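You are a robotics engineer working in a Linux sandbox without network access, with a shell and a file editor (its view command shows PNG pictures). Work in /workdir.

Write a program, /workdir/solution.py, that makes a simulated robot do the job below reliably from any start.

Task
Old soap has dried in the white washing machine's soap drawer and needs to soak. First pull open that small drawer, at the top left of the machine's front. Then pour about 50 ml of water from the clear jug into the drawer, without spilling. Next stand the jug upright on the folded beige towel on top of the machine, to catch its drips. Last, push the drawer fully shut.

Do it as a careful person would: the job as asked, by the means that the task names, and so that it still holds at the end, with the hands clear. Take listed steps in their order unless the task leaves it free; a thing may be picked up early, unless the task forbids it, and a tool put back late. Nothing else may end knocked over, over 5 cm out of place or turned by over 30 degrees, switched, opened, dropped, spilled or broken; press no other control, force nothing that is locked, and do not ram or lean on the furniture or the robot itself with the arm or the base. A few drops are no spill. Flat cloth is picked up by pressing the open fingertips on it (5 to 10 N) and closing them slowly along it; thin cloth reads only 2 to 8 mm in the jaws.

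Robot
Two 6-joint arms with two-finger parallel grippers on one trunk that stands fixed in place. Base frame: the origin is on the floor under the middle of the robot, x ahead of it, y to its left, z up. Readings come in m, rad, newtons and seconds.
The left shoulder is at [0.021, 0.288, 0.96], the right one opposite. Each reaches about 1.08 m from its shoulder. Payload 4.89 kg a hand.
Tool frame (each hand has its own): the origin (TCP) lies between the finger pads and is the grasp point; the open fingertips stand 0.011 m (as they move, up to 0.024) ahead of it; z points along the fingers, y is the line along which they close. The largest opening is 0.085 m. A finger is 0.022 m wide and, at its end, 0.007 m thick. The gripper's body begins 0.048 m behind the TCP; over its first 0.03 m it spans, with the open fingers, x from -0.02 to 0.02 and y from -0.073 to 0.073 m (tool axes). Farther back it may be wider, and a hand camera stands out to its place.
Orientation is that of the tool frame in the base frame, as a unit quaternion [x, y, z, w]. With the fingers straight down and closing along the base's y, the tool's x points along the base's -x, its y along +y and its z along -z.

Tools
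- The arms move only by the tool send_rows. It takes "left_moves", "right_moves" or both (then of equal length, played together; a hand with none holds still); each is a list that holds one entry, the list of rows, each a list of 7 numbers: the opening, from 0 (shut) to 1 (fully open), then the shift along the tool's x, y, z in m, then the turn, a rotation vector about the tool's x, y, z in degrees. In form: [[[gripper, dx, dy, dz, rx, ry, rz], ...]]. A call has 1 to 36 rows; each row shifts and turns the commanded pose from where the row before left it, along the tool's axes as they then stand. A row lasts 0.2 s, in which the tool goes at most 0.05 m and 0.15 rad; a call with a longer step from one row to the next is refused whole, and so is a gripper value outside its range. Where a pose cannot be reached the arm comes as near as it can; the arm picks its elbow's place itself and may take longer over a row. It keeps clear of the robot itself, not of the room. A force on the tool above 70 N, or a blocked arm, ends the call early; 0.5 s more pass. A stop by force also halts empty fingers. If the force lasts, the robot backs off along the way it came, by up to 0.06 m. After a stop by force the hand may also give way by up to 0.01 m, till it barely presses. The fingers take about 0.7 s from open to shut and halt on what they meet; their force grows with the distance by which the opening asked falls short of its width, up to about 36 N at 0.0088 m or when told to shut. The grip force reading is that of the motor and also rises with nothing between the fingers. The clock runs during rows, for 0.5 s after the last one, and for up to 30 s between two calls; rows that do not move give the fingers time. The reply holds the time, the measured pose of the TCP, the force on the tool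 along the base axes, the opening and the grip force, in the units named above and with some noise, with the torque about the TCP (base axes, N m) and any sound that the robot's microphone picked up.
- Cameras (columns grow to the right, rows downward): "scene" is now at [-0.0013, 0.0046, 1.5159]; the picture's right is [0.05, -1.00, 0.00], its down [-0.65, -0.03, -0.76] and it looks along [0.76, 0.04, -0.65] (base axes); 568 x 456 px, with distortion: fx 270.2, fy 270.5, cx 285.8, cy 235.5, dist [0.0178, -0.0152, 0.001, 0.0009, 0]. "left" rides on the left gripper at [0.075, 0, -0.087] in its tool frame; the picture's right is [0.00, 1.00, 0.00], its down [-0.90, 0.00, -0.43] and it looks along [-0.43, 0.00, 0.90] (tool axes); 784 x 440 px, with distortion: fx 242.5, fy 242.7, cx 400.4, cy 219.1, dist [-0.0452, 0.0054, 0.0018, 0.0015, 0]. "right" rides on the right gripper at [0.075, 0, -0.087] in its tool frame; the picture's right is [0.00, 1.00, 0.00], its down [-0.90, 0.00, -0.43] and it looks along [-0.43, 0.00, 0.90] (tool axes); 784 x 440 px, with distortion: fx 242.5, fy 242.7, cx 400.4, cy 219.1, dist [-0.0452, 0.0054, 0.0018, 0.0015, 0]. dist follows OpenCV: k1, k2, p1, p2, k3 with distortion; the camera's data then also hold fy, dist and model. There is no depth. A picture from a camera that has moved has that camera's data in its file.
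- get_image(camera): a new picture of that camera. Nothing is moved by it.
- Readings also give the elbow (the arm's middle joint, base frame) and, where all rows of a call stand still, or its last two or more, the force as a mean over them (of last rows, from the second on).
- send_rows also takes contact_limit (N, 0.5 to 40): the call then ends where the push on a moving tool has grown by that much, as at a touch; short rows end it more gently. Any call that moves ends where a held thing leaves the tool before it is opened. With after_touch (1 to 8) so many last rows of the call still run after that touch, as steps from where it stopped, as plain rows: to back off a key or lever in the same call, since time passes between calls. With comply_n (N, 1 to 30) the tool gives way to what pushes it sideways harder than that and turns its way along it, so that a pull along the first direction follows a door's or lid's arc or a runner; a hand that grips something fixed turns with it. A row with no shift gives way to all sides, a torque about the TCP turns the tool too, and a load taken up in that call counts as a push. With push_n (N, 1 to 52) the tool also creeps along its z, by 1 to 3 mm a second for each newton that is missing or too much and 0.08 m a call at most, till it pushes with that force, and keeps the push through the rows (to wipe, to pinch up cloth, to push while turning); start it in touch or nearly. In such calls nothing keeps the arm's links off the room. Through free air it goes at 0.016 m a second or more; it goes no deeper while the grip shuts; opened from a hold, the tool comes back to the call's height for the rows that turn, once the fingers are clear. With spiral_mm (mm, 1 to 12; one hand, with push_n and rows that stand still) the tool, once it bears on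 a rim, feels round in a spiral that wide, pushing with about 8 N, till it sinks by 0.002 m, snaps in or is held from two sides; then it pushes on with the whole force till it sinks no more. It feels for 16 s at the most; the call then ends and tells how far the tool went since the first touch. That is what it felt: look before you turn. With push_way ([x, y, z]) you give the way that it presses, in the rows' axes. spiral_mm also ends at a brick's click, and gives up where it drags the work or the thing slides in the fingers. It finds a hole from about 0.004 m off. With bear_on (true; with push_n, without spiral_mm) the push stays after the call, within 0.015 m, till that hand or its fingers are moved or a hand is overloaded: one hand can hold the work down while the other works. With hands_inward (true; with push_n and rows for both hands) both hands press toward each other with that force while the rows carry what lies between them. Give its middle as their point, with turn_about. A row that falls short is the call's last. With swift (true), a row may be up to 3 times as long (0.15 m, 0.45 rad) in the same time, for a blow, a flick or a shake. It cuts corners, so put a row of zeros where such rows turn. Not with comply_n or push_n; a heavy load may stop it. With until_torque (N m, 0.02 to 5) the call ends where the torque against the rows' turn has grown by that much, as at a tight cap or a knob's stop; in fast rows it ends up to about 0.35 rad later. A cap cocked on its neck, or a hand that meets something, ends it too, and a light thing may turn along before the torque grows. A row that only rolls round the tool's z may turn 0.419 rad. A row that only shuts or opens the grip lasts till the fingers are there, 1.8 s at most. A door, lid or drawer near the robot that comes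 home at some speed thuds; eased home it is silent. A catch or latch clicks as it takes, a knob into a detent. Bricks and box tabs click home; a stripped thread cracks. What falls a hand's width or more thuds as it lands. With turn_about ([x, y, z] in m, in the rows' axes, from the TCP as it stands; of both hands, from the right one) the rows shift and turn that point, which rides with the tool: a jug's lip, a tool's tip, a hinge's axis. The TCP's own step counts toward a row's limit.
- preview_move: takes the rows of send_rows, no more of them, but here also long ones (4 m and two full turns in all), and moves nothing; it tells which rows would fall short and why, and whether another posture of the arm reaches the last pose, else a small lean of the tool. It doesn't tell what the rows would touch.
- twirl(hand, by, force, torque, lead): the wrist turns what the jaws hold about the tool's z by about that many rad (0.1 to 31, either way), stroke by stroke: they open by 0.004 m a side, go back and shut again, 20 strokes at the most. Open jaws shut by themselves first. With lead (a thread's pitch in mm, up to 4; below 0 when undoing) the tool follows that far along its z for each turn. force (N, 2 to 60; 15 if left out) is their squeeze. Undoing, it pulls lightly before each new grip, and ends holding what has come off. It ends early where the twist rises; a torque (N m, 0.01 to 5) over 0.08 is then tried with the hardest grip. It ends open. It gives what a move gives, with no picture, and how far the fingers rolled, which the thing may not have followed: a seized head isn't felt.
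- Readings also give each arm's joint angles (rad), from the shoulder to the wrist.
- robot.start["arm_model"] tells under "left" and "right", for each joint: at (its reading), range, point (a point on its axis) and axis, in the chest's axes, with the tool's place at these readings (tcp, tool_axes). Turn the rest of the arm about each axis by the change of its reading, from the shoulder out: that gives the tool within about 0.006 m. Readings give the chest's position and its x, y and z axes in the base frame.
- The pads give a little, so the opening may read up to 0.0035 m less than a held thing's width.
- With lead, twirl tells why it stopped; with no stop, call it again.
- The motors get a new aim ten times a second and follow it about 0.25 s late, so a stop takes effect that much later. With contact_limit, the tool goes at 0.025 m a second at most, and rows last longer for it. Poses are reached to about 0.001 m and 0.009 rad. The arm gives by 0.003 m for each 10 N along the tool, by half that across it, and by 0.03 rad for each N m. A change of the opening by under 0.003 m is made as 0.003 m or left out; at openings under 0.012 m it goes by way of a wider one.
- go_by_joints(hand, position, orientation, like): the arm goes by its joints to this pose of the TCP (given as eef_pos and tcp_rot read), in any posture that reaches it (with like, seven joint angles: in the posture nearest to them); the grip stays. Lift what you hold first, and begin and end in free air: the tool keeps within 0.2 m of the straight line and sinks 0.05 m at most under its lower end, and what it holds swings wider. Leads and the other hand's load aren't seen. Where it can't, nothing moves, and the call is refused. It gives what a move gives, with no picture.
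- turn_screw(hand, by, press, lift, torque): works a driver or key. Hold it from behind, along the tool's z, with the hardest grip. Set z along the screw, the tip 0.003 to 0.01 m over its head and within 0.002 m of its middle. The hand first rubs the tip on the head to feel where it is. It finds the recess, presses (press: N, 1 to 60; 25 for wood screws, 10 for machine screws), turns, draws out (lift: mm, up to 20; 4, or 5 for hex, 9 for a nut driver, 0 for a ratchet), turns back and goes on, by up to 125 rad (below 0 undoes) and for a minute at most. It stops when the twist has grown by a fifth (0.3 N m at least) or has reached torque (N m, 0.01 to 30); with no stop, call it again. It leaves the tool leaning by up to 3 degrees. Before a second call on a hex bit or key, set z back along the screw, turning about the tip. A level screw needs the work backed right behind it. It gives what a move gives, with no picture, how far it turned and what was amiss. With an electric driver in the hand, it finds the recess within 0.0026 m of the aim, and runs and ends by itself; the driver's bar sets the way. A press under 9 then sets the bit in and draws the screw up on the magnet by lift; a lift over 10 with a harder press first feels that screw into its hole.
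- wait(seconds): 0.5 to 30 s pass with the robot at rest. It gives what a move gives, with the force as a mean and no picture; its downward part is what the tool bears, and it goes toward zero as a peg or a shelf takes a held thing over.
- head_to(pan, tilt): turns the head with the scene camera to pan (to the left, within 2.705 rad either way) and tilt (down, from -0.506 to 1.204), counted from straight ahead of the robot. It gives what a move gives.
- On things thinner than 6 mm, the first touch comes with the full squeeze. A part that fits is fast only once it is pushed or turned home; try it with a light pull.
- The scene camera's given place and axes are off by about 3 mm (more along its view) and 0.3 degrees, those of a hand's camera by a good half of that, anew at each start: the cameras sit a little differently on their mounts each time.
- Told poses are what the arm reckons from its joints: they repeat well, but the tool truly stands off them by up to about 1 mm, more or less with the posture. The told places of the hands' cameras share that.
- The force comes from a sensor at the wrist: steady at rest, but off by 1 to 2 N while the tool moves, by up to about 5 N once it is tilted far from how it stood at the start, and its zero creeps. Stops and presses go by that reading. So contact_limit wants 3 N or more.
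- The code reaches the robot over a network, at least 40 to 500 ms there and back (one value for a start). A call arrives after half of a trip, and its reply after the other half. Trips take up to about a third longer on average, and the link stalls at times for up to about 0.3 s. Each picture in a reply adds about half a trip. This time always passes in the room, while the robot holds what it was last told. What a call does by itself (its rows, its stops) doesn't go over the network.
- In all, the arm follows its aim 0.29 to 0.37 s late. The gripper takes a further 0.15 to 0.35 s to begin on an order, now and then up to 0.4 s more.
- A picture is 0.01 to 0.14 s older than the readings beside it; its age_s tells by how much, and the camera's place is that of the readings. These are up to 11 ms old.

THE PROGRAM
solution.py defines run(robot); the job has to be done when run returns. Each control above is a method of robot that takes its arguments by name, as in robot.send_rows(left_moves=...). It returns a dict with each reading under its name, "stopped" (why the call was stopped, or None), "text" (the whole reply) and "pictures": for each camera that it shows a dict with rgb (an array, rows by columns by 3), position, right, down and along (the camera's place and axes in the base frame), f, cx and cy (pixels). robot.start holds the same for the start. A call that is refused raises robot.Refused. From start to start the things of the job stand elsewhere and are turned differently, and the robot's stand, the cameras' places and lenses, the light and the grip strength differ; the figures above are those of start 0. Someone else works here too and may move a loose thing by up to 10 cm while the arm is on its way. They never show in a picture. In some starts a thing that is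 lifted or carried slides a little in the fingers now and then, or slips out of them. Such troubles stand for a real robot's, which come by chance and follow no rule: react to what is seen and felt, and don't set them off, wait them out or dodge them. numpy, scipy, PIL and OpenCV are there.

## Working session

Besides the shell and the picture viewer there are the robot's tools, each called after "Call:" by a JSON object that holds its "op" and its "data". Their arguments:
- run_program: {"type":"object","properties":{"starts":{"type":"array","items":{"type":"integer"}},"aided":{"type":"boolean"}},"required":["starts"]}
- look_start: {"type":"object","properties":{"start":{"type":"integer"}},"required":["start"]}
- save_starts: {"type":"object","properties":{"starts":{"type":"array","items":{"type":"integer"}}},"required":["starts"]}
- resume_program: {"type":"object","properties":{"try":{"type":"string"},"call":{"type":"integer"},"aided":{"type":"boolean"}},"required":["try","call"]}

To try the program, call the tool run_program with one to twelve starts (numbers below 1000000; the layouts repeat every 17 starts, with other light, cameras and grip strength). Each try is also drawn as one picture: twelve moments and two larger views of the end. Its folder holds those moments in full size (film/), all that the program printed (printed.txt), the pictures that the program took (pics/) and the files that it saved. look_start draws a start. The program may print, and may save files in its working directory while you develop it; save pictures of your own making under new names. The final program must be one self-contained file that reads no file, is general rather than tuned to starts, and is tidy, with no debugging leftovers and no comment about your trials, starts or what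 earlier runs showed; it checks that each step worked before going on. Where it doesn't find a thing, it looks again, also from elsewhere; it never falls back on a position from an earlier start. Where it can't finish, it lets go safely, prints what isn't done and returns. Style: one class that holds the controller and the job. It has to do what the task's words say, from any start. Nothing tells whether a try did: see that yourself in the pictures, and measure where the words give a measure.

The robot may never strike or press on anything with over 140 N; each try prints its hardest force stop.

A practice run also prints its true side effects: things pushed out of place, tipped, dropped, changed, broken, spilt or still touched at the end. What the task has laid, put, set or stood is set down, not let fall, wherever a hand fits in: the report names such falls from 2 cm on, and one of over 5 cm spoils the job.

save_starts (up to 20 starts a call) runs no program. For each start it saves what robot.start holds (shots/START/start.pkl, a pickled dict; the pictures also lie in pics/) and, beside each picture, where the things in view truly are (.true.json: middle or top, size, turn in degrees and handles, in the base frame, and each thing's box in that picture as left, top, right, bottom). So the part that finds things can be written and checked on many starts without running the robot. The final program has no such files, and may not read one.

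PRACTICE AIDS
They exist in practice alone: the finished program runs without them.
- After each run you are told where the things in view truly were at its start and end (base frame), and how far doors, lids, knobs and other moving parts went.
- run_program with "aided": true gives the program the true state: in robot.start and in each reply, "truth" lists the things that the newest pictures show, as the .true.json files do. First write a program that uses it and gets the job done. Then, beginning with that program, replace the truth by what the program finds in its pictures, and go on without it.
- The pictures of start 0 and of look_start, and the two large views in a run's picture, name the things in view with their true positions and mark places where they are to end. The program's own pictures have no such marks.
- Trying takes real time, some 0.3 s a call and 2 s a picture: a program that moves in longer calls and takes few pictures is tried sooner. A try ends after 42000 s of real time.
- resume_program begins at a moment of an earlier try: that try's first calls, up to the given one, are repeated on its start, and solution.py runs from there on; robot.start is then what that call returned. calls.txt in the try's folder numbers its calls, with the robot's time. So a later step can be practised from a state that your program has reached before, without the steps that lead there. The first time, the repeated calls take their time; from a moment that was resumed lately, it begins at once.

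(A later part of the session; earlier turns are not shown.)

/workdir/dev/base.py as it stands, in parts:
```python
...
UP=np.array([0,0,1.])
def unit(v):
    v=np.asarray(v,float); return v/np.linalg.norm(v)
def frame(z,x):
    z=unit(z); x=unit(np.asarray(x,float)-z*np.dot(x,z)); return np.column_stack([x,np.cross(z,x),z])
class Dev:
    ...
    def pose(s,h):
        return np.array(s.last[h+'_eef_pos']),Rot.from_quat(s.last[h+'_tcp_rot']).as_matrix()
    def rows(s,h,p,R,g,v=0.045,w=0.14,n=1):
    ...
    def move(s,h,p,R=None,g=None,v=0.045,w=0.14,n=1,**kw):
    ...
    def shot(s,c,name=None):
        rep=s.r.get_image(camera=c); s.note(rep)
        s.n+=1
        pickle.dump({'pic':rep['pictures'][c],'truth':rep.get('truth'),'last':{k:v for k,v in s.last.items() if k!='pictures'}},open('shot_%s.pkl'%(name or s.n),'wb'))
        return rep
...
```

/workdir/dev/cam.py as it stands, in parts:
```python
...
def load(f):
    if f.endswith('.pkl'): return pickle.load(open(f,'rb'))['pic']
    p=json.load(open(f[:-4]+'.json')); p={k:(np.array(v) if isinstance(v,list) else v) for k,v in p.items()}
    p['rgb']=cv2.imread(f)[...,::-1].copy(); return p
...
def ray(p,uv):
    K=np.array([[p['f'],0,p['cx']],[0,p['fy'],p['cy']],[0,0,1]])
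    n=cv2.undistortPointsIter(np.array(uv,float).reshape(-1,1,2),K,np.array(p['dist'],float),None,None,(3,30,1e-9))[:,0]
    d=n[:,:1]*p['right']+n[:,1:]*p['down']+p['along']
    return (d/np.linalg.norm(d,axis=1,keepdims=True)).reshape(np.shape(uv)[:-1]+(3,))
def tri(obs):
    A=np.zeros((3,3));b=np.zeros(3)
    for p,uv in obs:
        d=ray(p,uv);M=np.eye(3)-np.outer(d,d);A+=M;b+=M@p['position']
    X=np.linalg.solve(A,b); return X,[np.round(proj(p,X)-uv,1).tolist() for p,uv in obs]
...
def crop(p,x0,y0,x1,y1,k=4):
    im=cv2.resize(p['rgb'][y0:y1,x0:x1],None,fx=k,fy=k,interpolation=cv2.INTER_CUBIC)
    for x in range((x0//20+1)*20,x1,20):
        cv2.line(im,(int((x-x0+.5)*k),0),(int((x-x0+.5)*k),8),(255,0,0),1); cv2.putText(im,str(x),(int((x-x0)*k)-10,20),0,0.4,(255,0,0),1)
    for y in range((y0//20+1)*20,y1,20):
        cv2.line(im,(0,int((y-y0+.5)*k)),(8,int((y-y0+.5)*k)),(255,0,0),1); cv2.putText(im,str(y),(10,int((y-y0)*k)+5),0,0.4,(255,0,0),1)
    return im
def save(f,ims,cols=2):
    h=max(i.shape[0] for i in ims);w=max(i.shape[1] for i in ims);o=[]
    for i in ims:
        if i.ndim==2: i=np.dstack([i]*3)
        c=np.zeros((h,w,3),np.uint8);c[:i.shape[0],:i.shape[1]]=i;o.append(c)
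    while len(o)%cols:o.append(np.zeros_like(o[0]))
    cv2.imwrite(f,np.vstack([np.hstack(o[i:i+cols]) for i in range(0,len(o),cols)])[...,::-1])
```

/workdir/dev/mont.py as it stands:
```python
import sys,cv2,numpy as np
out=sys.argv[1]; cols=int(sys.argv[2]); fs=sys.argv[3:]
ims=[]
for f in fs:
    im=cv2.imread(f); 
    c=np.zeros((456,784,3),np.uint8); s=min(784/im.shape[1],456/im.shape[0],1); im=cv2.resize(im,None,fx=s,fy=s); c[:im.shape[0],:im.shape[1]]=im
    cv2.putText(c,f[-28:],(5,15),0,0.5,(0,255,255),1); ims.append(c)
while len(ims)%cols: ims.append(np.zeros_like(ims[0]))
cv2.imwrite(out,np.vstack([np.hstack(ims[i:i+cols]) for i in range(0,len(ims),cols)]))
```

View /workdir/pics/a.png

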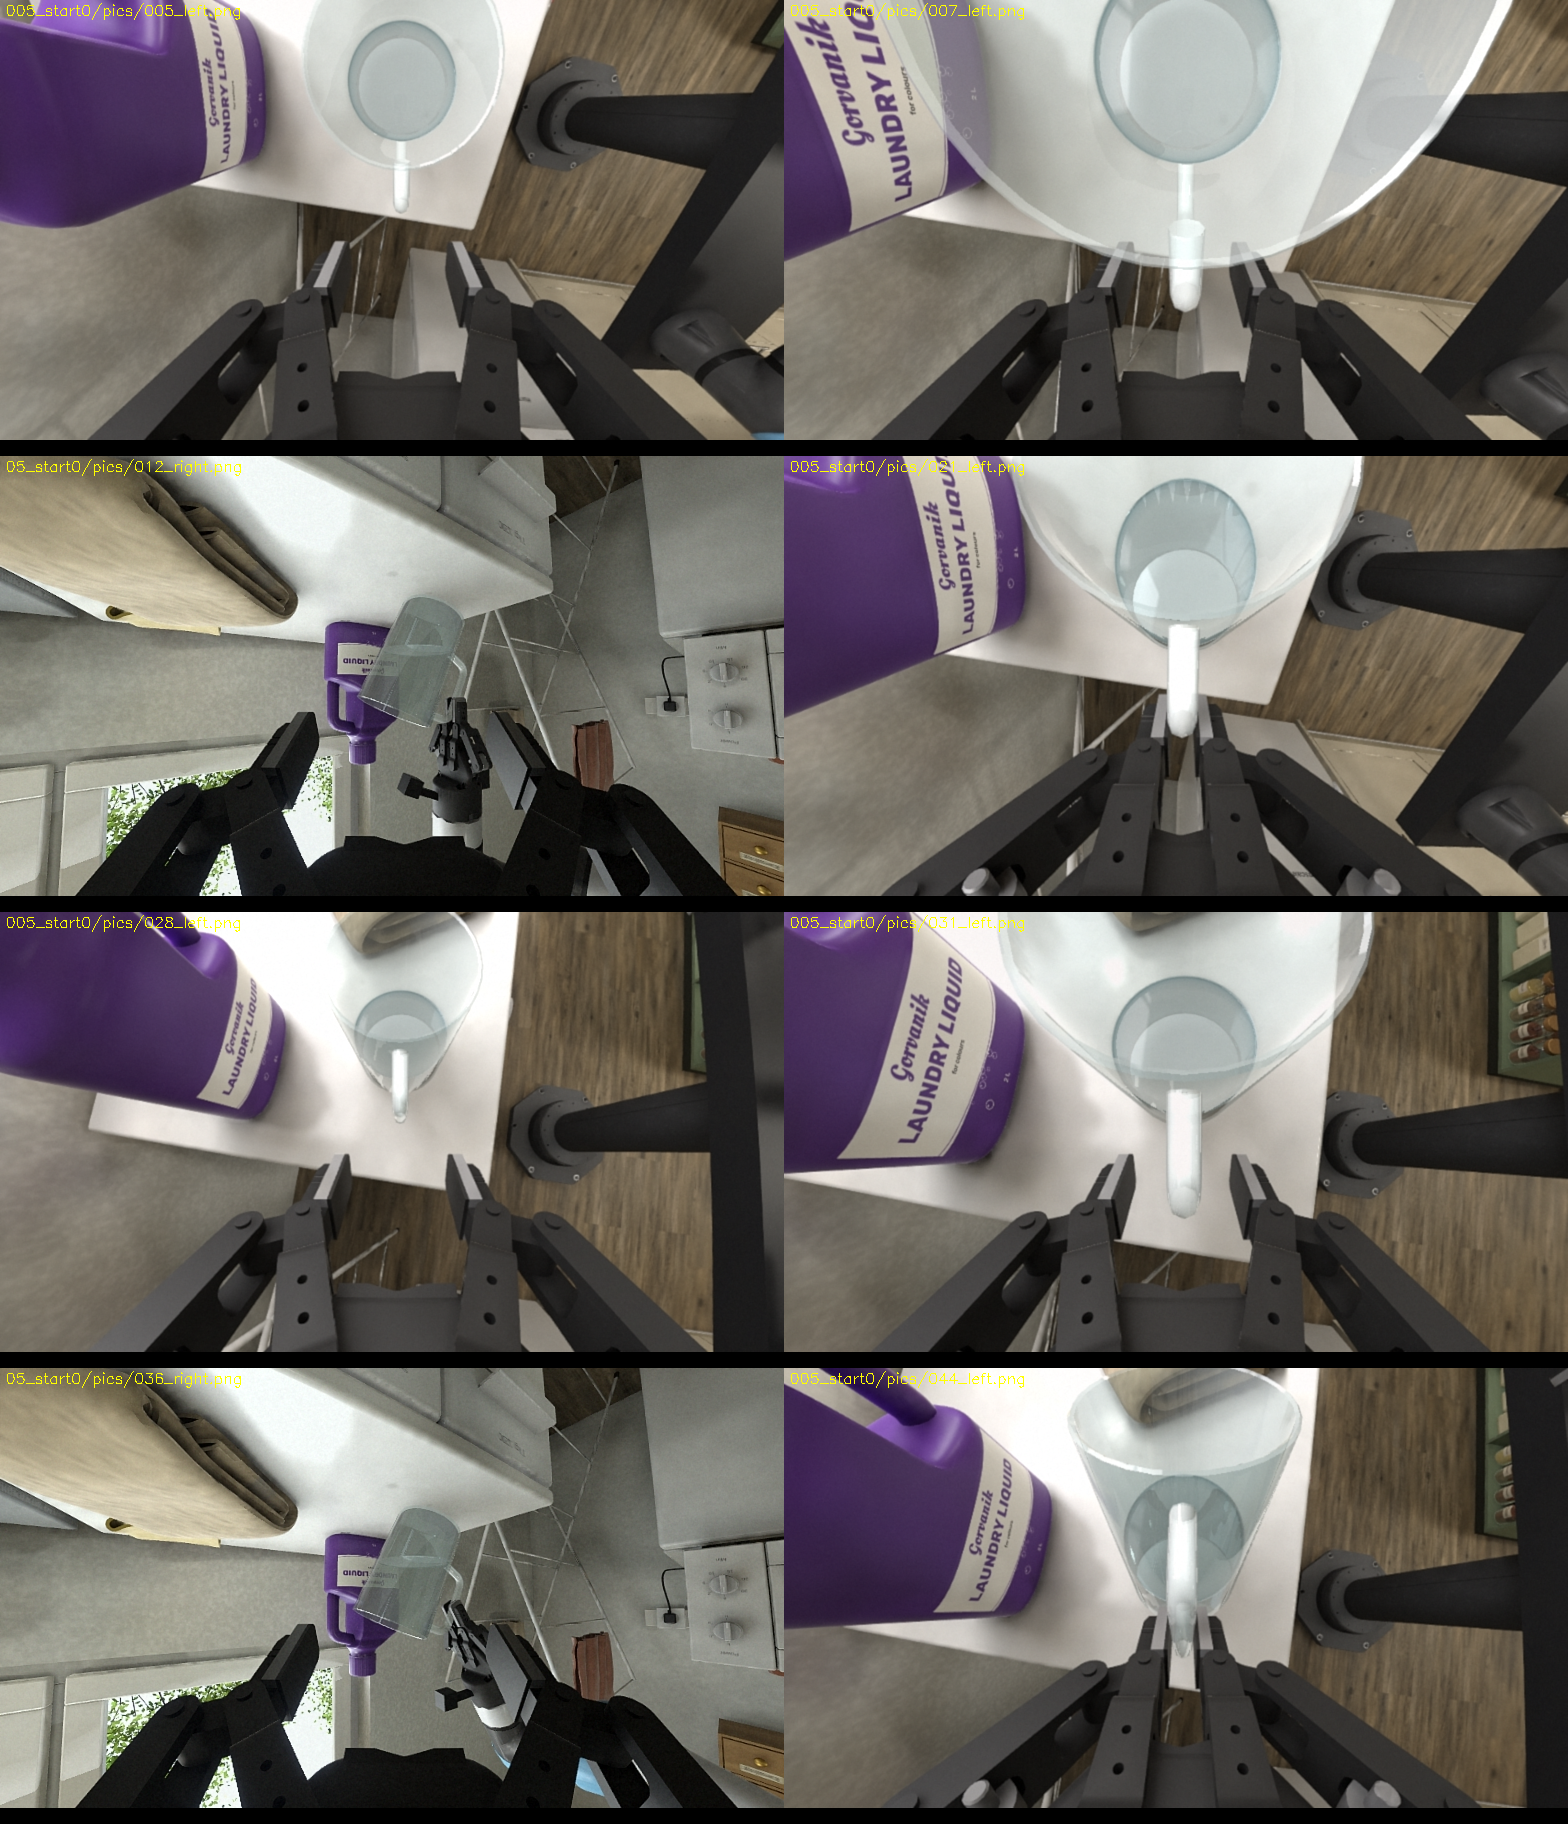

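```bash
cd /workdir; cat > dev/e5.py <<'EOF'
import re
def prev(d,h,poses):
    p0,R0=d.cmd[h]; rows=[]
    for p,R in poses:
        rows.append([1.0]+[float(a) for a in R0.T@(p-p0)]+[float(a) for a in np.degrees(Rot.from_matrix(R0.T@R).as_rotvec())]); p0,R0=p,R
    return d.r.preview_move(**{h+'_moves':[rows]})
def run(robot):
    d=Dev(robot)
    for h in('right','left'):
      for y in(0.0,0.09,0.18):
        for pitch in(0,12,25):
          for yaw in((0,20) if h=='right' else (0,-20)):
            z=Rot.from_euler('z',yaw,degrees=True).apply([np.cos(np.radians(pitch)),0,-np.sin(np.radians(pitch))])
            R=frame(z,[0,-1,0] if h=='right' else [0,1,0])
            ps=[(np.array([0.55,y,0.95]),frame([1,0,-1],[0,0,-1]))]+[(np.array([0.6-0.01*i,y,0.753]),R) for i in range(28)]
            r=prev(d,h,ps); m=re.search(r'\(row (\d+): ([^;]*)',r['text'])
            print(h,y,pitch,yaw,(round(0.6-0.01*(int(m[1])-2),2),m[2]) if m else r['text'])
    print(r)
    dr=d.T['washing machine soap drawer']; H=np.array(dr['handles'][0]); ax=unit(dr['axis']); lf=np.cross(ax,UP)
    h='right'
    def jug():
        j=d.T['water jug']; a=np.radians(j['yaw']); u=np.array([np.cos(a),np.sin(a),0])
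        C=np.array(j['centre'])+u*0.024; C[2]=0.85; return C,u
    C,u=jug()
    d.move('left',C+np.array([-0.2,0.25,0.16]),frame([0.6,-0.4,-0.6],[0,0,-1]))
    for az,pitch in((160,0),(-110,25)):
        C,u=jug()
        n=np.array([np.cos(np.radians(az)),np.sin(np.radians(az)),0]); t=np.cross(UP,n)
        if t[0]>0: t=-t
        z=-UP*np.cos(np.radians(pitch))-t*np.sin(np.radians(pitch))-n*0.037
        R=frame(z,t)
        G=C+n*0.0515+UP*0.146
        d.move(h,G-R[:,2]*0.1,R,g=0.45); d.shot(h)
        d.move(h,G,R,v=0.02); d.shot(h)
        d.move(h,G,R,g=0,n=6)
        d.move(h,G+UP*0.05,R,v=0.01)
        d.shot('left'); print(d.T['water jug'])
        r=robot.wait(seconds=10); print(r['right_mean force'],r['right_moment'])
        d.shot(h); print(d.T['water jug'])
        d.move(h,G,R,v=0.01)
        d.move(h,G,R,g=0.45,n=5)
        d.move(h,G-R[:,2]*0.1,R)
        d.shot('left'); print(d.T['water jug'])
EOF
cat dev/base.py dev/e5.py > solution.py
```

```text
(no output)
```

Call:
{"op": "run_program", "data": {"starts": [0], "aided": true}}

```text
start 0: the program ran to its end; ended at 62 s after 63 calls; force stops 0; side effects: none; picture: runs/006_start0/film.png
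truly, at the start (base frame, m): washing machine soap drawer middle [0.687, 0.063, 0.77], slid to 0.0 (shut 0.0, open 0.2); water jug middle [0.739, 0.032, 0.93], turned -85.0 degrees; folded hand towel middle [0.75, -0.25, 0.878], turned -150.0 degrees
truly, at the end (base frame, m): washing machine soap drawer middle [0.687, 0.063, 0.77], slid to 0.0 (shut 0.0, open 0.2); water jug middle [0.742, 0.032, 0.93], turned -87.0 degrees; folded hand towel middle [0.75, -0.25, 0.878], turned -150.0 degrees; lid middle [0.942, 0.026, 1.116], turned -95.0 degrees; laundry detergent middle [0.942, 0.026, 0.991], turned -95.0 degrees; washing machine program dial middle [0.58, -0.109, 0.776], turned to -0.0 degrees (shut 0.0, open 315.0); microwave power dial middle [0.517, 0.66, 1.045], turned to 180.0 degrees (shut 0.0, open 180.0); microwave timer dial middle [0.517, 0.66, 0.948], turned to -0.0 degrees (shut 0.0, open 300.0); washing machine power button middle [0.575, -0.265, 0.76], slid to -0.0 (shut 0.0, open 0.002)
truly, parts that move: washing machine soap drawer slides from 0 (shut) to 200 (open) mm: 0 at the start, 0 to 0 on the way, 0 at the end; microwave power dial turns from 0 (shut) to 180 (open) degrees: 180 at the start, 180 to 180 on the way, 180 at the end; microwave timer dial turns from 0 (shut) to 300 (open) degrees: -0 at the start, -0 to -0 on the way, -0 at the end; washing machine program dial turns from 0 (shut) to 315 (open) degrees: -0 at the start, -0 to -0 on the way, -0 at the end; washing machine power button slides from 0 (shut) to 2 (open) mm: -0 at the start, -0 to -0 on the way, -0 at the end; washing machine start button slides from 0 (shut) to 2 (open) mm: -0 at the start, -0 to -0 on the way, -0 at the end
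[0.899, 1.06]}
[-1.21, -0.32, -6.15] [0.13, 0.07, -0.01]
{'name': 'water jug', 'centre': [0.739, 0.032, 0.98], 'size': [0.155, 0.107, 0.16], 'yaw': -85.0, 'tilt': 0, 'foot_top_z': [0.899, 1.06]}
right t 30.4 at [0.6928 0.0252 0.9961] err 0.0005 0.002 F [-0.5, 0.5, -5.6] M [0.0, 0.2, 0.02] w 0.0032 32.2 q [0.449, 0.684, 0.0, 1.025, 1.735, 1.599, -0.771] None []
right t 32.8 at [0.6927 0.0252 0.9961] err 0.0005 0.002 F [0.1, 0.6, 0.4] M [-0.1, 0.0, 0.0] w 0.038 0.0 q [0.449, 0.684, 0.0, 1.025, 1.735, 1.599, -0.771] None []
right t 34.3 at [0.6894 0.0268 1.0961] err 0.0003 0.004 F [-0.8, 0.1, -0.7] M [-0.03, -0.12, -0.02] w 0.038 0.0 q [0.452, 0.674, 0.0, 0.787, 1.487, 1.599, -0.768] None []
{'name': 'water jug', 'centre': [0.739, 0.032, 0.93], 'size': [0.155, 0.107, 0.16], 'yaw': -85.0, 'tilt': 0, 'foot_top_z': [0.85, 1.01]}
right t 37.8 at [ 0.6825 -0.0298  1.0865] err 0.0005 0.004 F [-1.3, 1.7, 0.1] M [-0.24, -0.16, -0.11] w 0.038 0.0 q [0.469, 0.426, 0.0, 1.337, 2.103, 1.855, 0.777] None []
right t 40.0 at [ 0.7238 -0.0405  0.9958] err 0.0004 0.006 F [-1.3, 1.4, 0.2] M [-0.2, -0.18, -0.08] w 0.038 0.1 q [0.428, 0.55, 0.0, 1.391, 2.29, 1.841, 0.735] None []
right t 42.9 at [ 0.7235 -0.0407  0.9958] err 0.0004 0.009 F [-2.1, 1.5, 0.4] M [-0.56, -0.1, -0.08] w 0.0064 35.8 q [0.431, 0.553, 0.0, 1.382, 2.276, 1.852, 0.744] None []
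right t 44.9 at [ 0.7239 -0.0411  1.0455] err 0.0010 0.005 F [-1.6, 1.3, -5.7] M [-0.46, -0.09, -0.1] w 0.0064 35.7 q [0.429, 0.513, 0.0, 1.314, 2.173, 1.845, 0.744] None []
{'name': 'water jug', 'centre': [0.743, 0.032, 0.982], 'size': [0.155, 0.107, 0.16], 'yaw': -88.0, 'tilt': 1, 'foot_top_z': [0.899, 1.064]}
[-1.8, 1.28, -5.54] [-0.45, -0.09, -0.09]
{'name': 'water jug', 'centre': [0.743, 0.032, 0.981], 'size': [0.155, 0.107, 0.16], 'yaw': -88.0, 'tilt': 1, 'foot_top_z': [0.899, 1.064]}
right t 58.0 at [ 0.7236 -0.0405  0.9956] err 0.0005 0.005 F [-1.6, 1.0, -4.8] M [-0.45, -0.11, -0.05] w 0.0064 35.5 q [0.429, 0.55, 0.0, 1.389, 2.286, 1.845, 0.745] None []
right t 60.4 at [ 0.7238 -0.0403  0.9956] err 0.0005 0.005 F [-1.3, 1.3, -0.7] M [-0.2, -0.22, -0.08] w 0.038 0.1 q [0.429, 0.552, 0.0, 1.388, 2.286, 1.845, 0.745] None []
right t 61.9 at [ 0.6828 -0.0289  1.0865] err 0.0005 0.005 F [-1.6, 1.3, 0.3] M [-0.19, -0.21, -0.09] w 0.038 0.1 q [0.471, 0.429, 0.0, 1.332, 2.098, 1.859, 0.785] None []
{'name': 'water jug', 'centre': [0.742, 0.032, 0.93], 'size': [0.155, 0.107, 0.16], 'yaw': -87.0, 'tilt': 0, 'foot_top_z': [0.85, 1.01]}
```

```bash
cd /workdir; head -52 runs/006_start0/printed.txt | cut -c1-200; python3 dev/mont.py pics/a.png 2 $(ls runs/006_start0/pics/*.png | tail -n +4 | head -9 | sed 5d)
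```

```text
right 0.0 0 0 (0.46, "the arm would meet the robot's body")
right 0.0 0 20 (0.52, 'joint 4 at its end (1 is at the shoulder)')
right 0.0 12 0 (0.46, "the arm would meet the robot's body")
right 0.0 12 20 (0.44, "the arm would meet the robot's body")
right 0.0 25 0 (0.46, "the arm would meet the robot's body")
right 0.0 25 20 (0.44, "the arm would meet the robot's body")
right 0.09 0 0 (0.46, "the arm would meet the robot's body")
right 0.09 0 20 (0.45, "the arm would meet the robot's body")
right 0.09 12 0 (0.46, "the arm would meet the robot's body")
right 0.09 12 20 (0.44, "the arm would meet the robot's body")
right 0.09 25 0 (0.46, "the arm would meet the robot's body")
right 0.09 25 20 (0.44, "the arm would meet the robot's body")
right 0.18 0 0 (0.61, 'the arm would meet the other arm')
right 0.18 0 20 (0.61, 'the arm would meet the other arm')
right 0.18 12 0 (0.61, 'the arm would meet the other arm')
right 0.18 12 20 (0.61, 'the arm would meet the other arm')
right 0.18 25 0 (0.61, 'the arm would meet the other arm')
right 0.18 25 20 (0.61, 'the arm would meet the other arm')
left 0.0 0 0 (0.46, "the arm would meet the robot's body")
left 0.0 0 -20 (0.52, 'joint 4 at its end (1 is at the shoulder)')
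left 0.0 12 0 (0.46, "the arm would meet the robot's body")
left 0.0 12 -20 (0.44, "the arm would meet the robot's body")
left 0.0 25 0 (0.46, "the arm would meet the robot's body")
left 0.0 25 -20 (0.44, "the arm would meet the robot's body")
left 0.09 0 0 (0.54, 'joint 4 at its end (1 is at the shoulder)')
left 0.09 0 -20 (0.6, 'joint 4 at its end (1 is at the shoulder)')
left 0.09 12 0 (0.46, "the arm would meet the robot's body")
left 0.09 12 -20 (0.52, 'joint 4 at its end (1 is at the shoulder)')
left 0.09 25 0 (0.47, "the arm would meet the robot's body")
left 0.09 25 -20 (0.45, "the arm would meet the robot's body")
left 0.18 0 0 (0.6, 'joint 4 at its end (1 is at the shoulder)')
left 0.18 0 -20 (0.6, 'joint 4 at its end (1 is at the shoulder)')
left 0.18 12 0 (0.54, 'joint 4 at its end (1 is at the shoulder)')
left 0.18 12 -20 (0.58, 'joint 4 at its end (1 is at the shoulder)')
left 0.18 25 0 (0.47, "the arm would meet the robot's body")
left 0.18 25 -20 (0.49, 'joint 4 at its end (1 is at the shoulder)')
{'stopped': None, 'text': 'left hand would fall short: row 13, 14, 15, 16, 17, 18, 19, 20, 21, 22, 23, 24, 25, 26, 27, 28, 29 (row 13: joint 4 at its end (1 is at the shoulder); short by 0.009 m and 0
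left t 7.7 at [0.5409 0.2576 1.0103] err 0.0006 0.002 F [3.3, 2.8, -1.5] M [-0.32, 0.13, -0.44] w 0.0852 0.1 q [-0.237, -0.115, 0.0, 2.482, 3.049, 0.97, -0.607] None []
right t 10.3 at [0.6895 0.0269 1.0961] err 0.0003 0.001 F [-0.7, 0.3, -0.4] M [-0.05, -0.11, 0.01] w 0.0387 0.1 q [0.452, 0.675, 0.0, 0.782, 1.484, 1.597, -0.77] None []
right t 12.3 at [0.6932 0.0257 0.9958] err 0.0005 0.002 F [-0.5, -0.1, 0.1] M [-0.01, -0.09, 0.01] w 0.0387 0.0 q [0.447, 0.686, 0.0, 1.023, 1.735, 1.597, -0.773] None []
right t 15.2 at [0.693  0.0257 0.9957] err 0.0004 0.003 F [-1.5, -1.2, 0.6] M [0.09, 0.0, -0.03] w 0.0032 31.4 q [0.447, 0.686, 0.0, 1.023, 1.735, 1.597, -0.773] None []
right t 17.3 at [0.6924 0.0255 1.0455] err 0.0006 0.002 F [-1.2, 0.0, -6.2] M [0.09, 0.1, -0.01] w 0.0032 31.7 q [0.449, 0.672, 0.0, 0.918, 1.616, 1.599, -0.771] None []
{'name': 'water jug', 'centre': [0.739, 0.032, 0.98], 'size': [0.155, 0.107, 0.16], 'yaw': -85.0, 'tilt': 0, 'foot_top_z': [0.899, 1.06]}
[-1.21, -0.32, -6.15] [0.13, 0.07, -0.01]
{'name': 'water jug', 'centre': [0.739, 0.032, 0.98], 'size': [0.155, 0.107, 0.16], 'yaw': -85.0, 'tilt': 0, 'foot_top_z': [0.899, 1.06]}
right t 30.4 at [0.6928 0.0252 0.9961] err 0.0005 0.002 F [-0.5, 0.5, -5.6] M [0.0, 0.2, 0.02] w 0.0032 32.2 q [0.449, 0.684, 0.0, 1.025, 1.735, 1.599, -0.771] None []
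right t 32.8 at [0.6927 0.0252 0.9961] err 0.0005 0.002 F [0.1, 0.6, 0.4] M [-0.1, 0.0, 0.0] w 0.038 0.0 q [0.449, 0.684, 0.0, 1.025, 1.735, 1.599, -0.771] None []
right t 34.3 at [0.6894 0.0268 1.0961] err 0.0003 0.004 F [-0.8, 0.1, -0.7] M [-0.03, -0.12, -0.02] w 0.038 0.0 q [0.452, 0.674, 0.0, 0.787, 1.487, 1.599, -0.768] None []
{'name': 'water jug', 'centre': [0.739, 0.032, 0.93], 'size': [0.155, 0.107, 0.16], 'yaw': -85.0, 'tilt': 0, 'foot_top_z': [0.85, 1.01]}
right t 37.8 at [ 0.6825 -0.0298  1.0865] err 0.0005 0.004 F [-1.3, 1.7, 0.1] M [-0.24, -0.16, -0.11] w 0.038 0.0 q [0.469, 0.426, 0.0, 1.337, 2.103, 1.855, 0.777] None []
right t 40.0 at [ 0.7238 -0.0405  0.9958] err 0.0004 0.006 F [-1.3, 1.4, 0.2] M [-0.2, -0.18, -0.08] w 0.038 0.1 q [0.428, 0.55, 0.0, 1.391, 2.29, 1.841, 0.735] None []
right t 42.9 at [ 0.7235 -0.0407  0.9958] err 0.0004 0.009 F [-2.1, 1.5, 0.4] M [-0.56, -0.1, -0.08] w 0.0064 35.8 q [0.431, 0.553, 0.0, 1.382, 2.276, 1.852, 0.744] None []
```

View /workdir/pics/a.png

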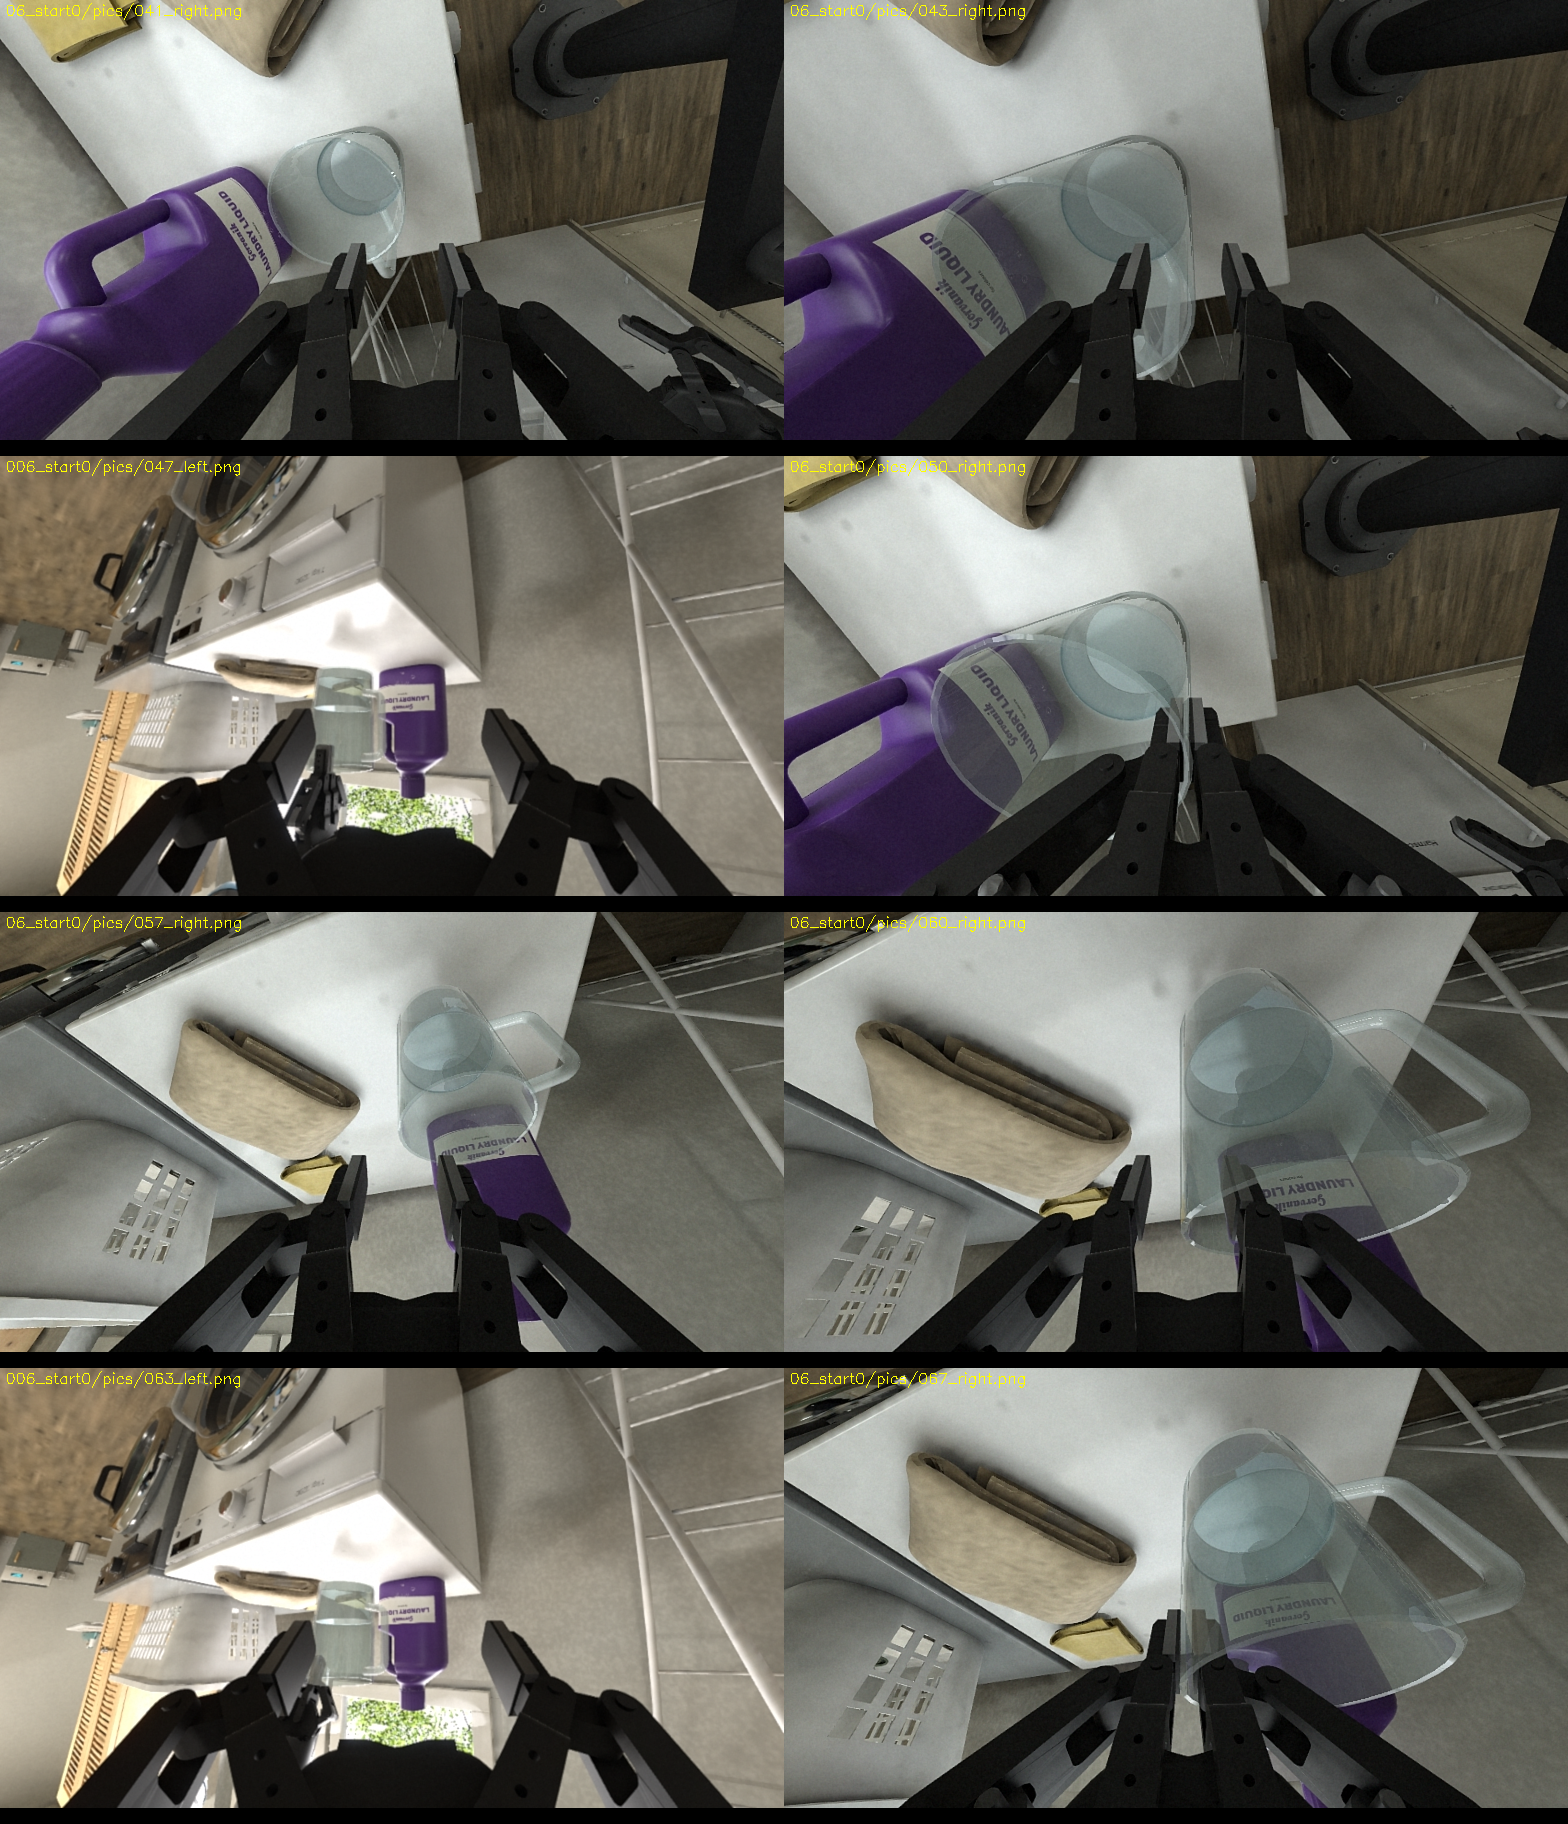

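```bash
cd /workdir; cat > dev/t.py <<'EOF'
import sys; sys.path.insert(0,'dev')
from cam import *
P={k:load(f'runs/004_start0/shot_{k}.pkl') for k in 'cef'}
save('pics/a.png',[crop(P['e'],280,160,530,330,4),crop(P['f'],250,120,560,330,4),crop(P['c'],290,140,430,250,7)])
EOF
python3 dev/t.py
```

```text
(no output)
```

View /workdir/pics/a.png

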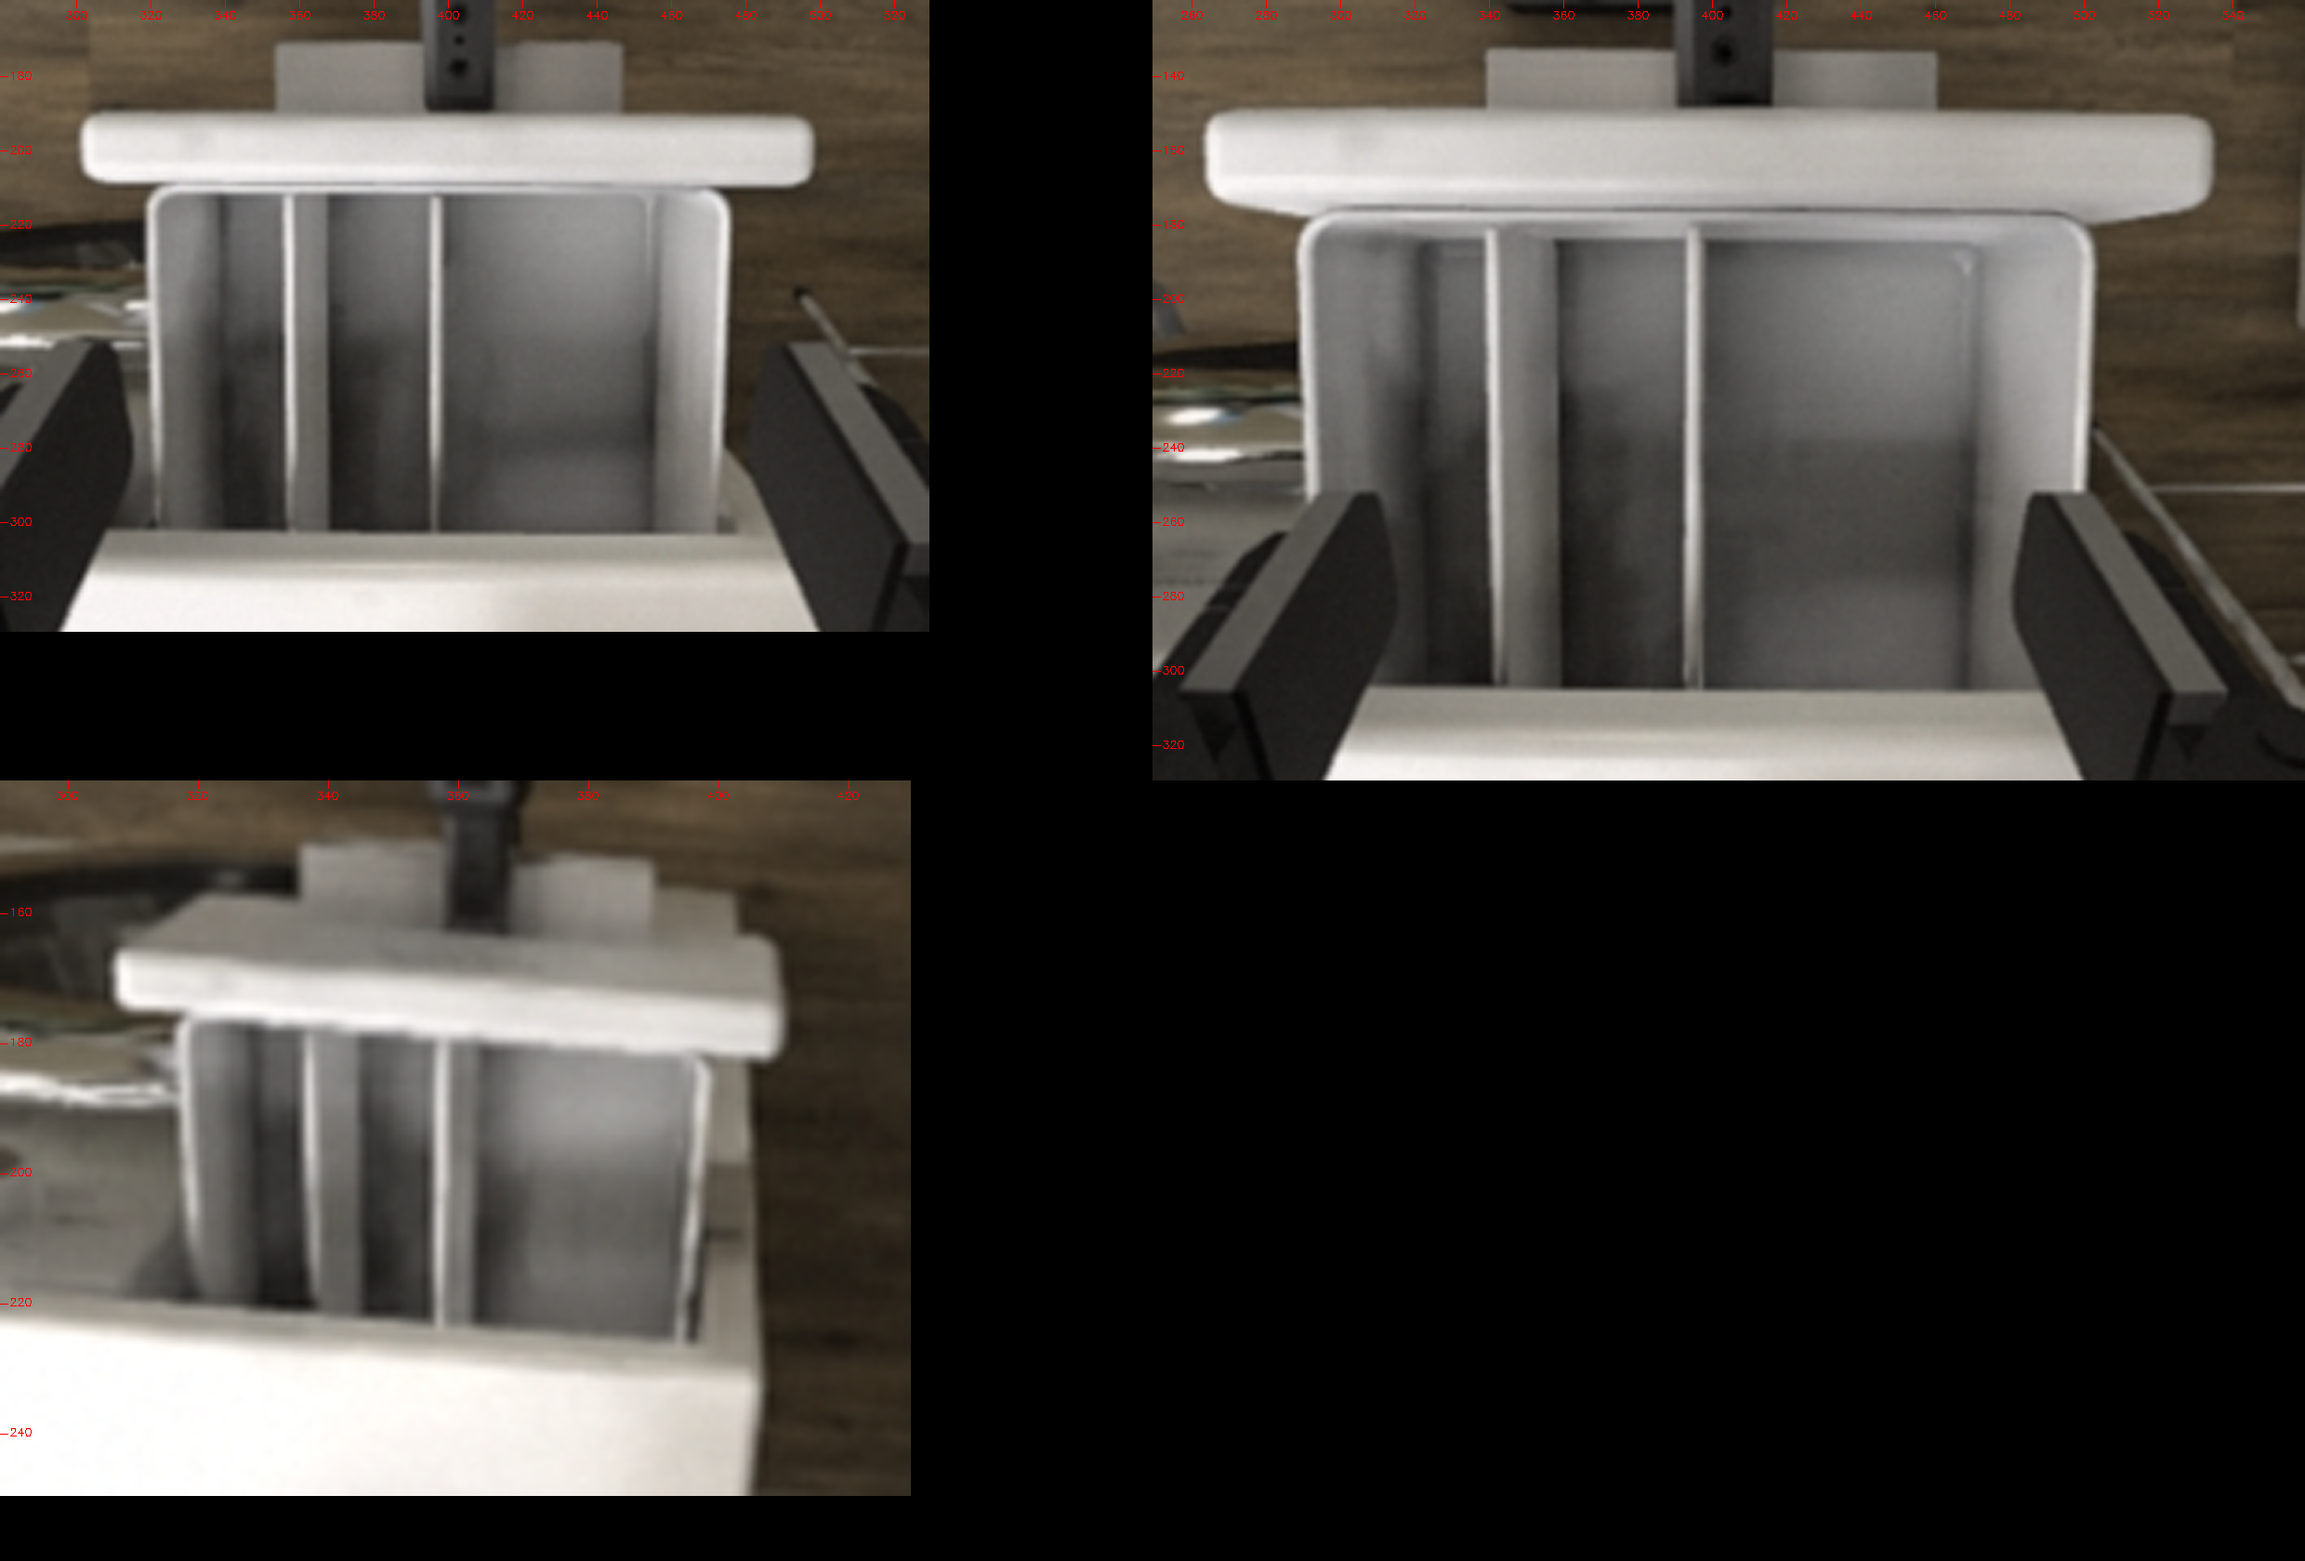

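```bash
cd /workdir; cat > dev/t.py <<'EOF'
import sys; sys.path.insert(0,'dev')
from cam import *
P={k:load(f'runs/004_start0/shot_{k}.pkl') for k in 'cef'}
a=np.radians(-4.6); F=np.array([[np.cos(a),np.sin(a),0],[-np.sin(a),np.cos(a),0],[0,0,1]])
H=np.array([0.583,0.076,0.0])-0.1183*F[0]
def T(n,**o):
    X,r=tri([(P[k],np.array(v,float)) for k,v in o.items()]); print(n,F@(X-H),r)
T('tray L',e=(474.5,217),f=(501,188),c=(398,185))
T('tray R',e=(320.5,217),f=(290.5,188),c=(317.5,178))
T('div1',e=(396.5,212.5),f=(395,181),c=(357.5,179))
T('div2',e=(357,212.5),f=(340.5,181))
T('panel L',e=(498,200),f=(534,162),c=(410,178))
T('panel R',e=(301.5,199),f=(264,161),c=(307,170))
T('lip L',e=(446.5,171),f=(460,133.5),c=(390,152))
T('floor L',e=(455,213),f=(470,186))
def on(k,uv,z):
    p=P[k];d=ray(p,np.array(uv,float));return F@(p['position']+d*(z-p['position'][2])/d[2]-H)
print(on('e',(400,190),0.816),on('e',(400,208.5),0.816),on('e',(420,211.5),0.805),on('e',(400,302.5),0.84),on('f',(400,305),0.84))
EOF
python3 dev/t.py
```

```text
tray L [0.0511 0.0813 0.8166] [[0.1, 0.8], [0.4, -0.2], [-0.1, -0.3]]
tray R [ 0.0509 -0.0896  0.8119] [[-0.4, 0.2], [0.2, -0.2], [0.1, -0.0]]
div1 [ 0.0457 -0.004   0.8155] [[0.1, 0.2], [-0.5, -0.3], [0.1, 0.0]]
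div2 [ 0.0457 -0.048   0.8125] [[-0.0, -0.0], [-0.0, 0.0]]
panel L [0.0319 0.1042 0.8227] [[0.2, 0.3], [0.9, 0.8], [-0.3, -0.5]]
panel R [ 0.0309 -0.1049  0.8251] [[-0.2, 0.4], [-1.4, 0.1], [0.6, -0.3]]
lip L [-0.0051  0.0597  0.7618] [[-0.1, -0.2], [-0.6, -0.3], [0.3, 0.3]]
floor L [0.0484 0.0681 0.7761] [[-0.5, -0.3], [0.7, 0.3]]
[ 0.0211 -0.0004  0.816 ] [ 0.0411 -0.0004  0.816 ] [0.0451 0.0223 0.805 ] [ 0.1368 -0.0003  0.84  ] [0.1373 0.0004 0.84  ]
```

```bash
cd /workdir; cat > dev/e6.py <<'EOF'
def run(robot):
    d=Dev(robot)
    dr=d.T['washing machine soap drawer']; H=np.array(dr['handles'][0]); ax=unit(dr['axis']); lf=np.cross(ax,UP); H[2]=0
    F=np.column_stack([-ax,lf,UP])
    def M(x,y,z): return H+F@[x,y,z]
    def zz(p,yaw=0): return F@Rot.from_euler('z',yaw,degrees=True).apply([np.cos(np.radians(p)),0,-np.sin(np.radians(p))])
    h='right'
    d.move('left',[0.42,0.42,1.22])
    d.move(h,M(-0.1,-0.1,0.95),frame(zz(50),-UP+ax))
    R=frame(zz(5,15),-lf)
    d.move(h,M(-0.05,0,0.753),R,g=0.55)
    d.move(h,M(0.02,0,0.753),R,contact_limit=4)
    p,_=d.pose(h); print('touch',F.T@(p-H))
    d.move(h,p+ax*0.004)
    d.move(h,p+ax*0.004,g=0,n=5)
    d.move(h,p+ax*0.079,v=0.008)
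    d.move(h,d.cmd[h][0],g=0.55,n=4)
    d.move(h,d.cmd[h][0]+ax*0.028)
    d.move(h,d.cmd[h][0]+UP*0.17,frame(zz(30,10),-lf),g=0.55)
    R=frame(zz(85),ax)
    d.move(h,M(-0.075+0.066,0.039,0.90),R,g=0); d.shot(h)
    d.move(h,M(-0.075+0.066,0.039,0.818),R,v=0.015); d.shot(h)
    d.move(h,M(-0.18+0.057,0.039,0.818),R,v=0.008)
    d.move(h,M(-0.18+0.07,0.039,0.818),R)
    d.move(h,M(-0.18+0.07,0.039,1.1),R,g=0.45); d.shot(h)
    print(d.T['washing machine soap drawer'])
    j=d.T['water jug']; a=np.radians(j['yaw']); u=np.array([np.cos(a),np.sin(a),0])
    C=np.array(j['centre'])+u*0.024; C[2]=0.85
    az=155;pitch=15
    n=np.array([np.cos(np.radians(az)),np.sin(np.radians(az)),0]); t=np.cross(UP,n)
    z=-UP*np.cos(np.radians(pitch))-t*np.sin(np.radians(pitch))-n*0.037
    R=frame(z,t); G=C+n*0.0515+UP*0.146
    d.move(h,G-R[:,2]*0.1,R,g=0.45); d.shot(h)
    d.move(h,G,R,v=0.02); d.shot(h)
    d.move(h,G,R,g=0,n=6)
    d.move(h,G+UP*0.03,R,v=0.01); d.shot(h)
    lip0=C-n*0.0535+UP*0.16
    def hold(lip,yaw,tilt):
        Y=Rot.from_euler('z',yaw-az,degrees=True); m=Y.apply(n)
        Q=(Rot.from_rotvec(np.cross(m,UP)*np.radians(tilt))*Y).as_matrix()
        return lip+Q@(G-lip0),Q@R
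    d.move(h,*hold(M(-0.055,0.05,1.04),90,0),v=0.015,w=0.07); d.shot(h,'up0')
    d.move('left',M(-0.17,0.28,1.0),frame(F@[0.6,-0.6,-0.55],[0,0,-1]))
    d.shot('left','lup0')
    def tilt(th,th0):
        for x in np.linspace(th0,th,int(abs(th-th0)/10)+2)[1:]:
            zl=max(0.855,0.86+0.165*np.cos(np.radians(x))-0.065) if x>50 else np.interp(x,[0,50],[1.04,0.901])
            d.move(h,*hold(M(-0.055,0.05,zl),90,x),v=0.015,w=0.05)
    tilt(55,0); th0=55
    for th in (60,62,64,66,68):
        tilt(th,th0); th0=th
        d.shot('left','l%da'%th); print(d.T['water jug'])
        for i in range(3):
            r=robot.wait(seconds=2); print(r['right_mean force'],r['right_moment'],[l for l in r['text'].split('\n') if 'ound' in l])
        d.shot(h,'r%d'%th)
    tilt(0,th0); d.shot(h,'up1'); d.shot('left','lup1')
    T=np.array(d.T['folded hand towel']['centre']); T[2]=0.905
    d.move(h,*hold(M(-0.055,0.05,1.09),90,0),v=0.015,w=0.07)
    d.move(h,*hold(T-lf*0.0535+UP*0.185,90,0),v=0.015,w=0.07); d.shot(h)
    for i in range(8):
        d.move(h,d.cmd[h][0]-UP*0.005)
        if d.last['right_contact_force'][2]>2: break
    d.shot(h); print(d.T['water jug'])
    d.move(h,d.cmd[h][0],g=0.45,n=5)
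    d.move(h,d.cmd[h][0]-d.cmd[h][1][:,2]*0.08,v=0.02); d.shot(h); print(d.T['water jug'],d.T['folded hand towel'])
EOF
cat dev/base.py dev/e6.py > solution.py
```

```text
(no output)
```

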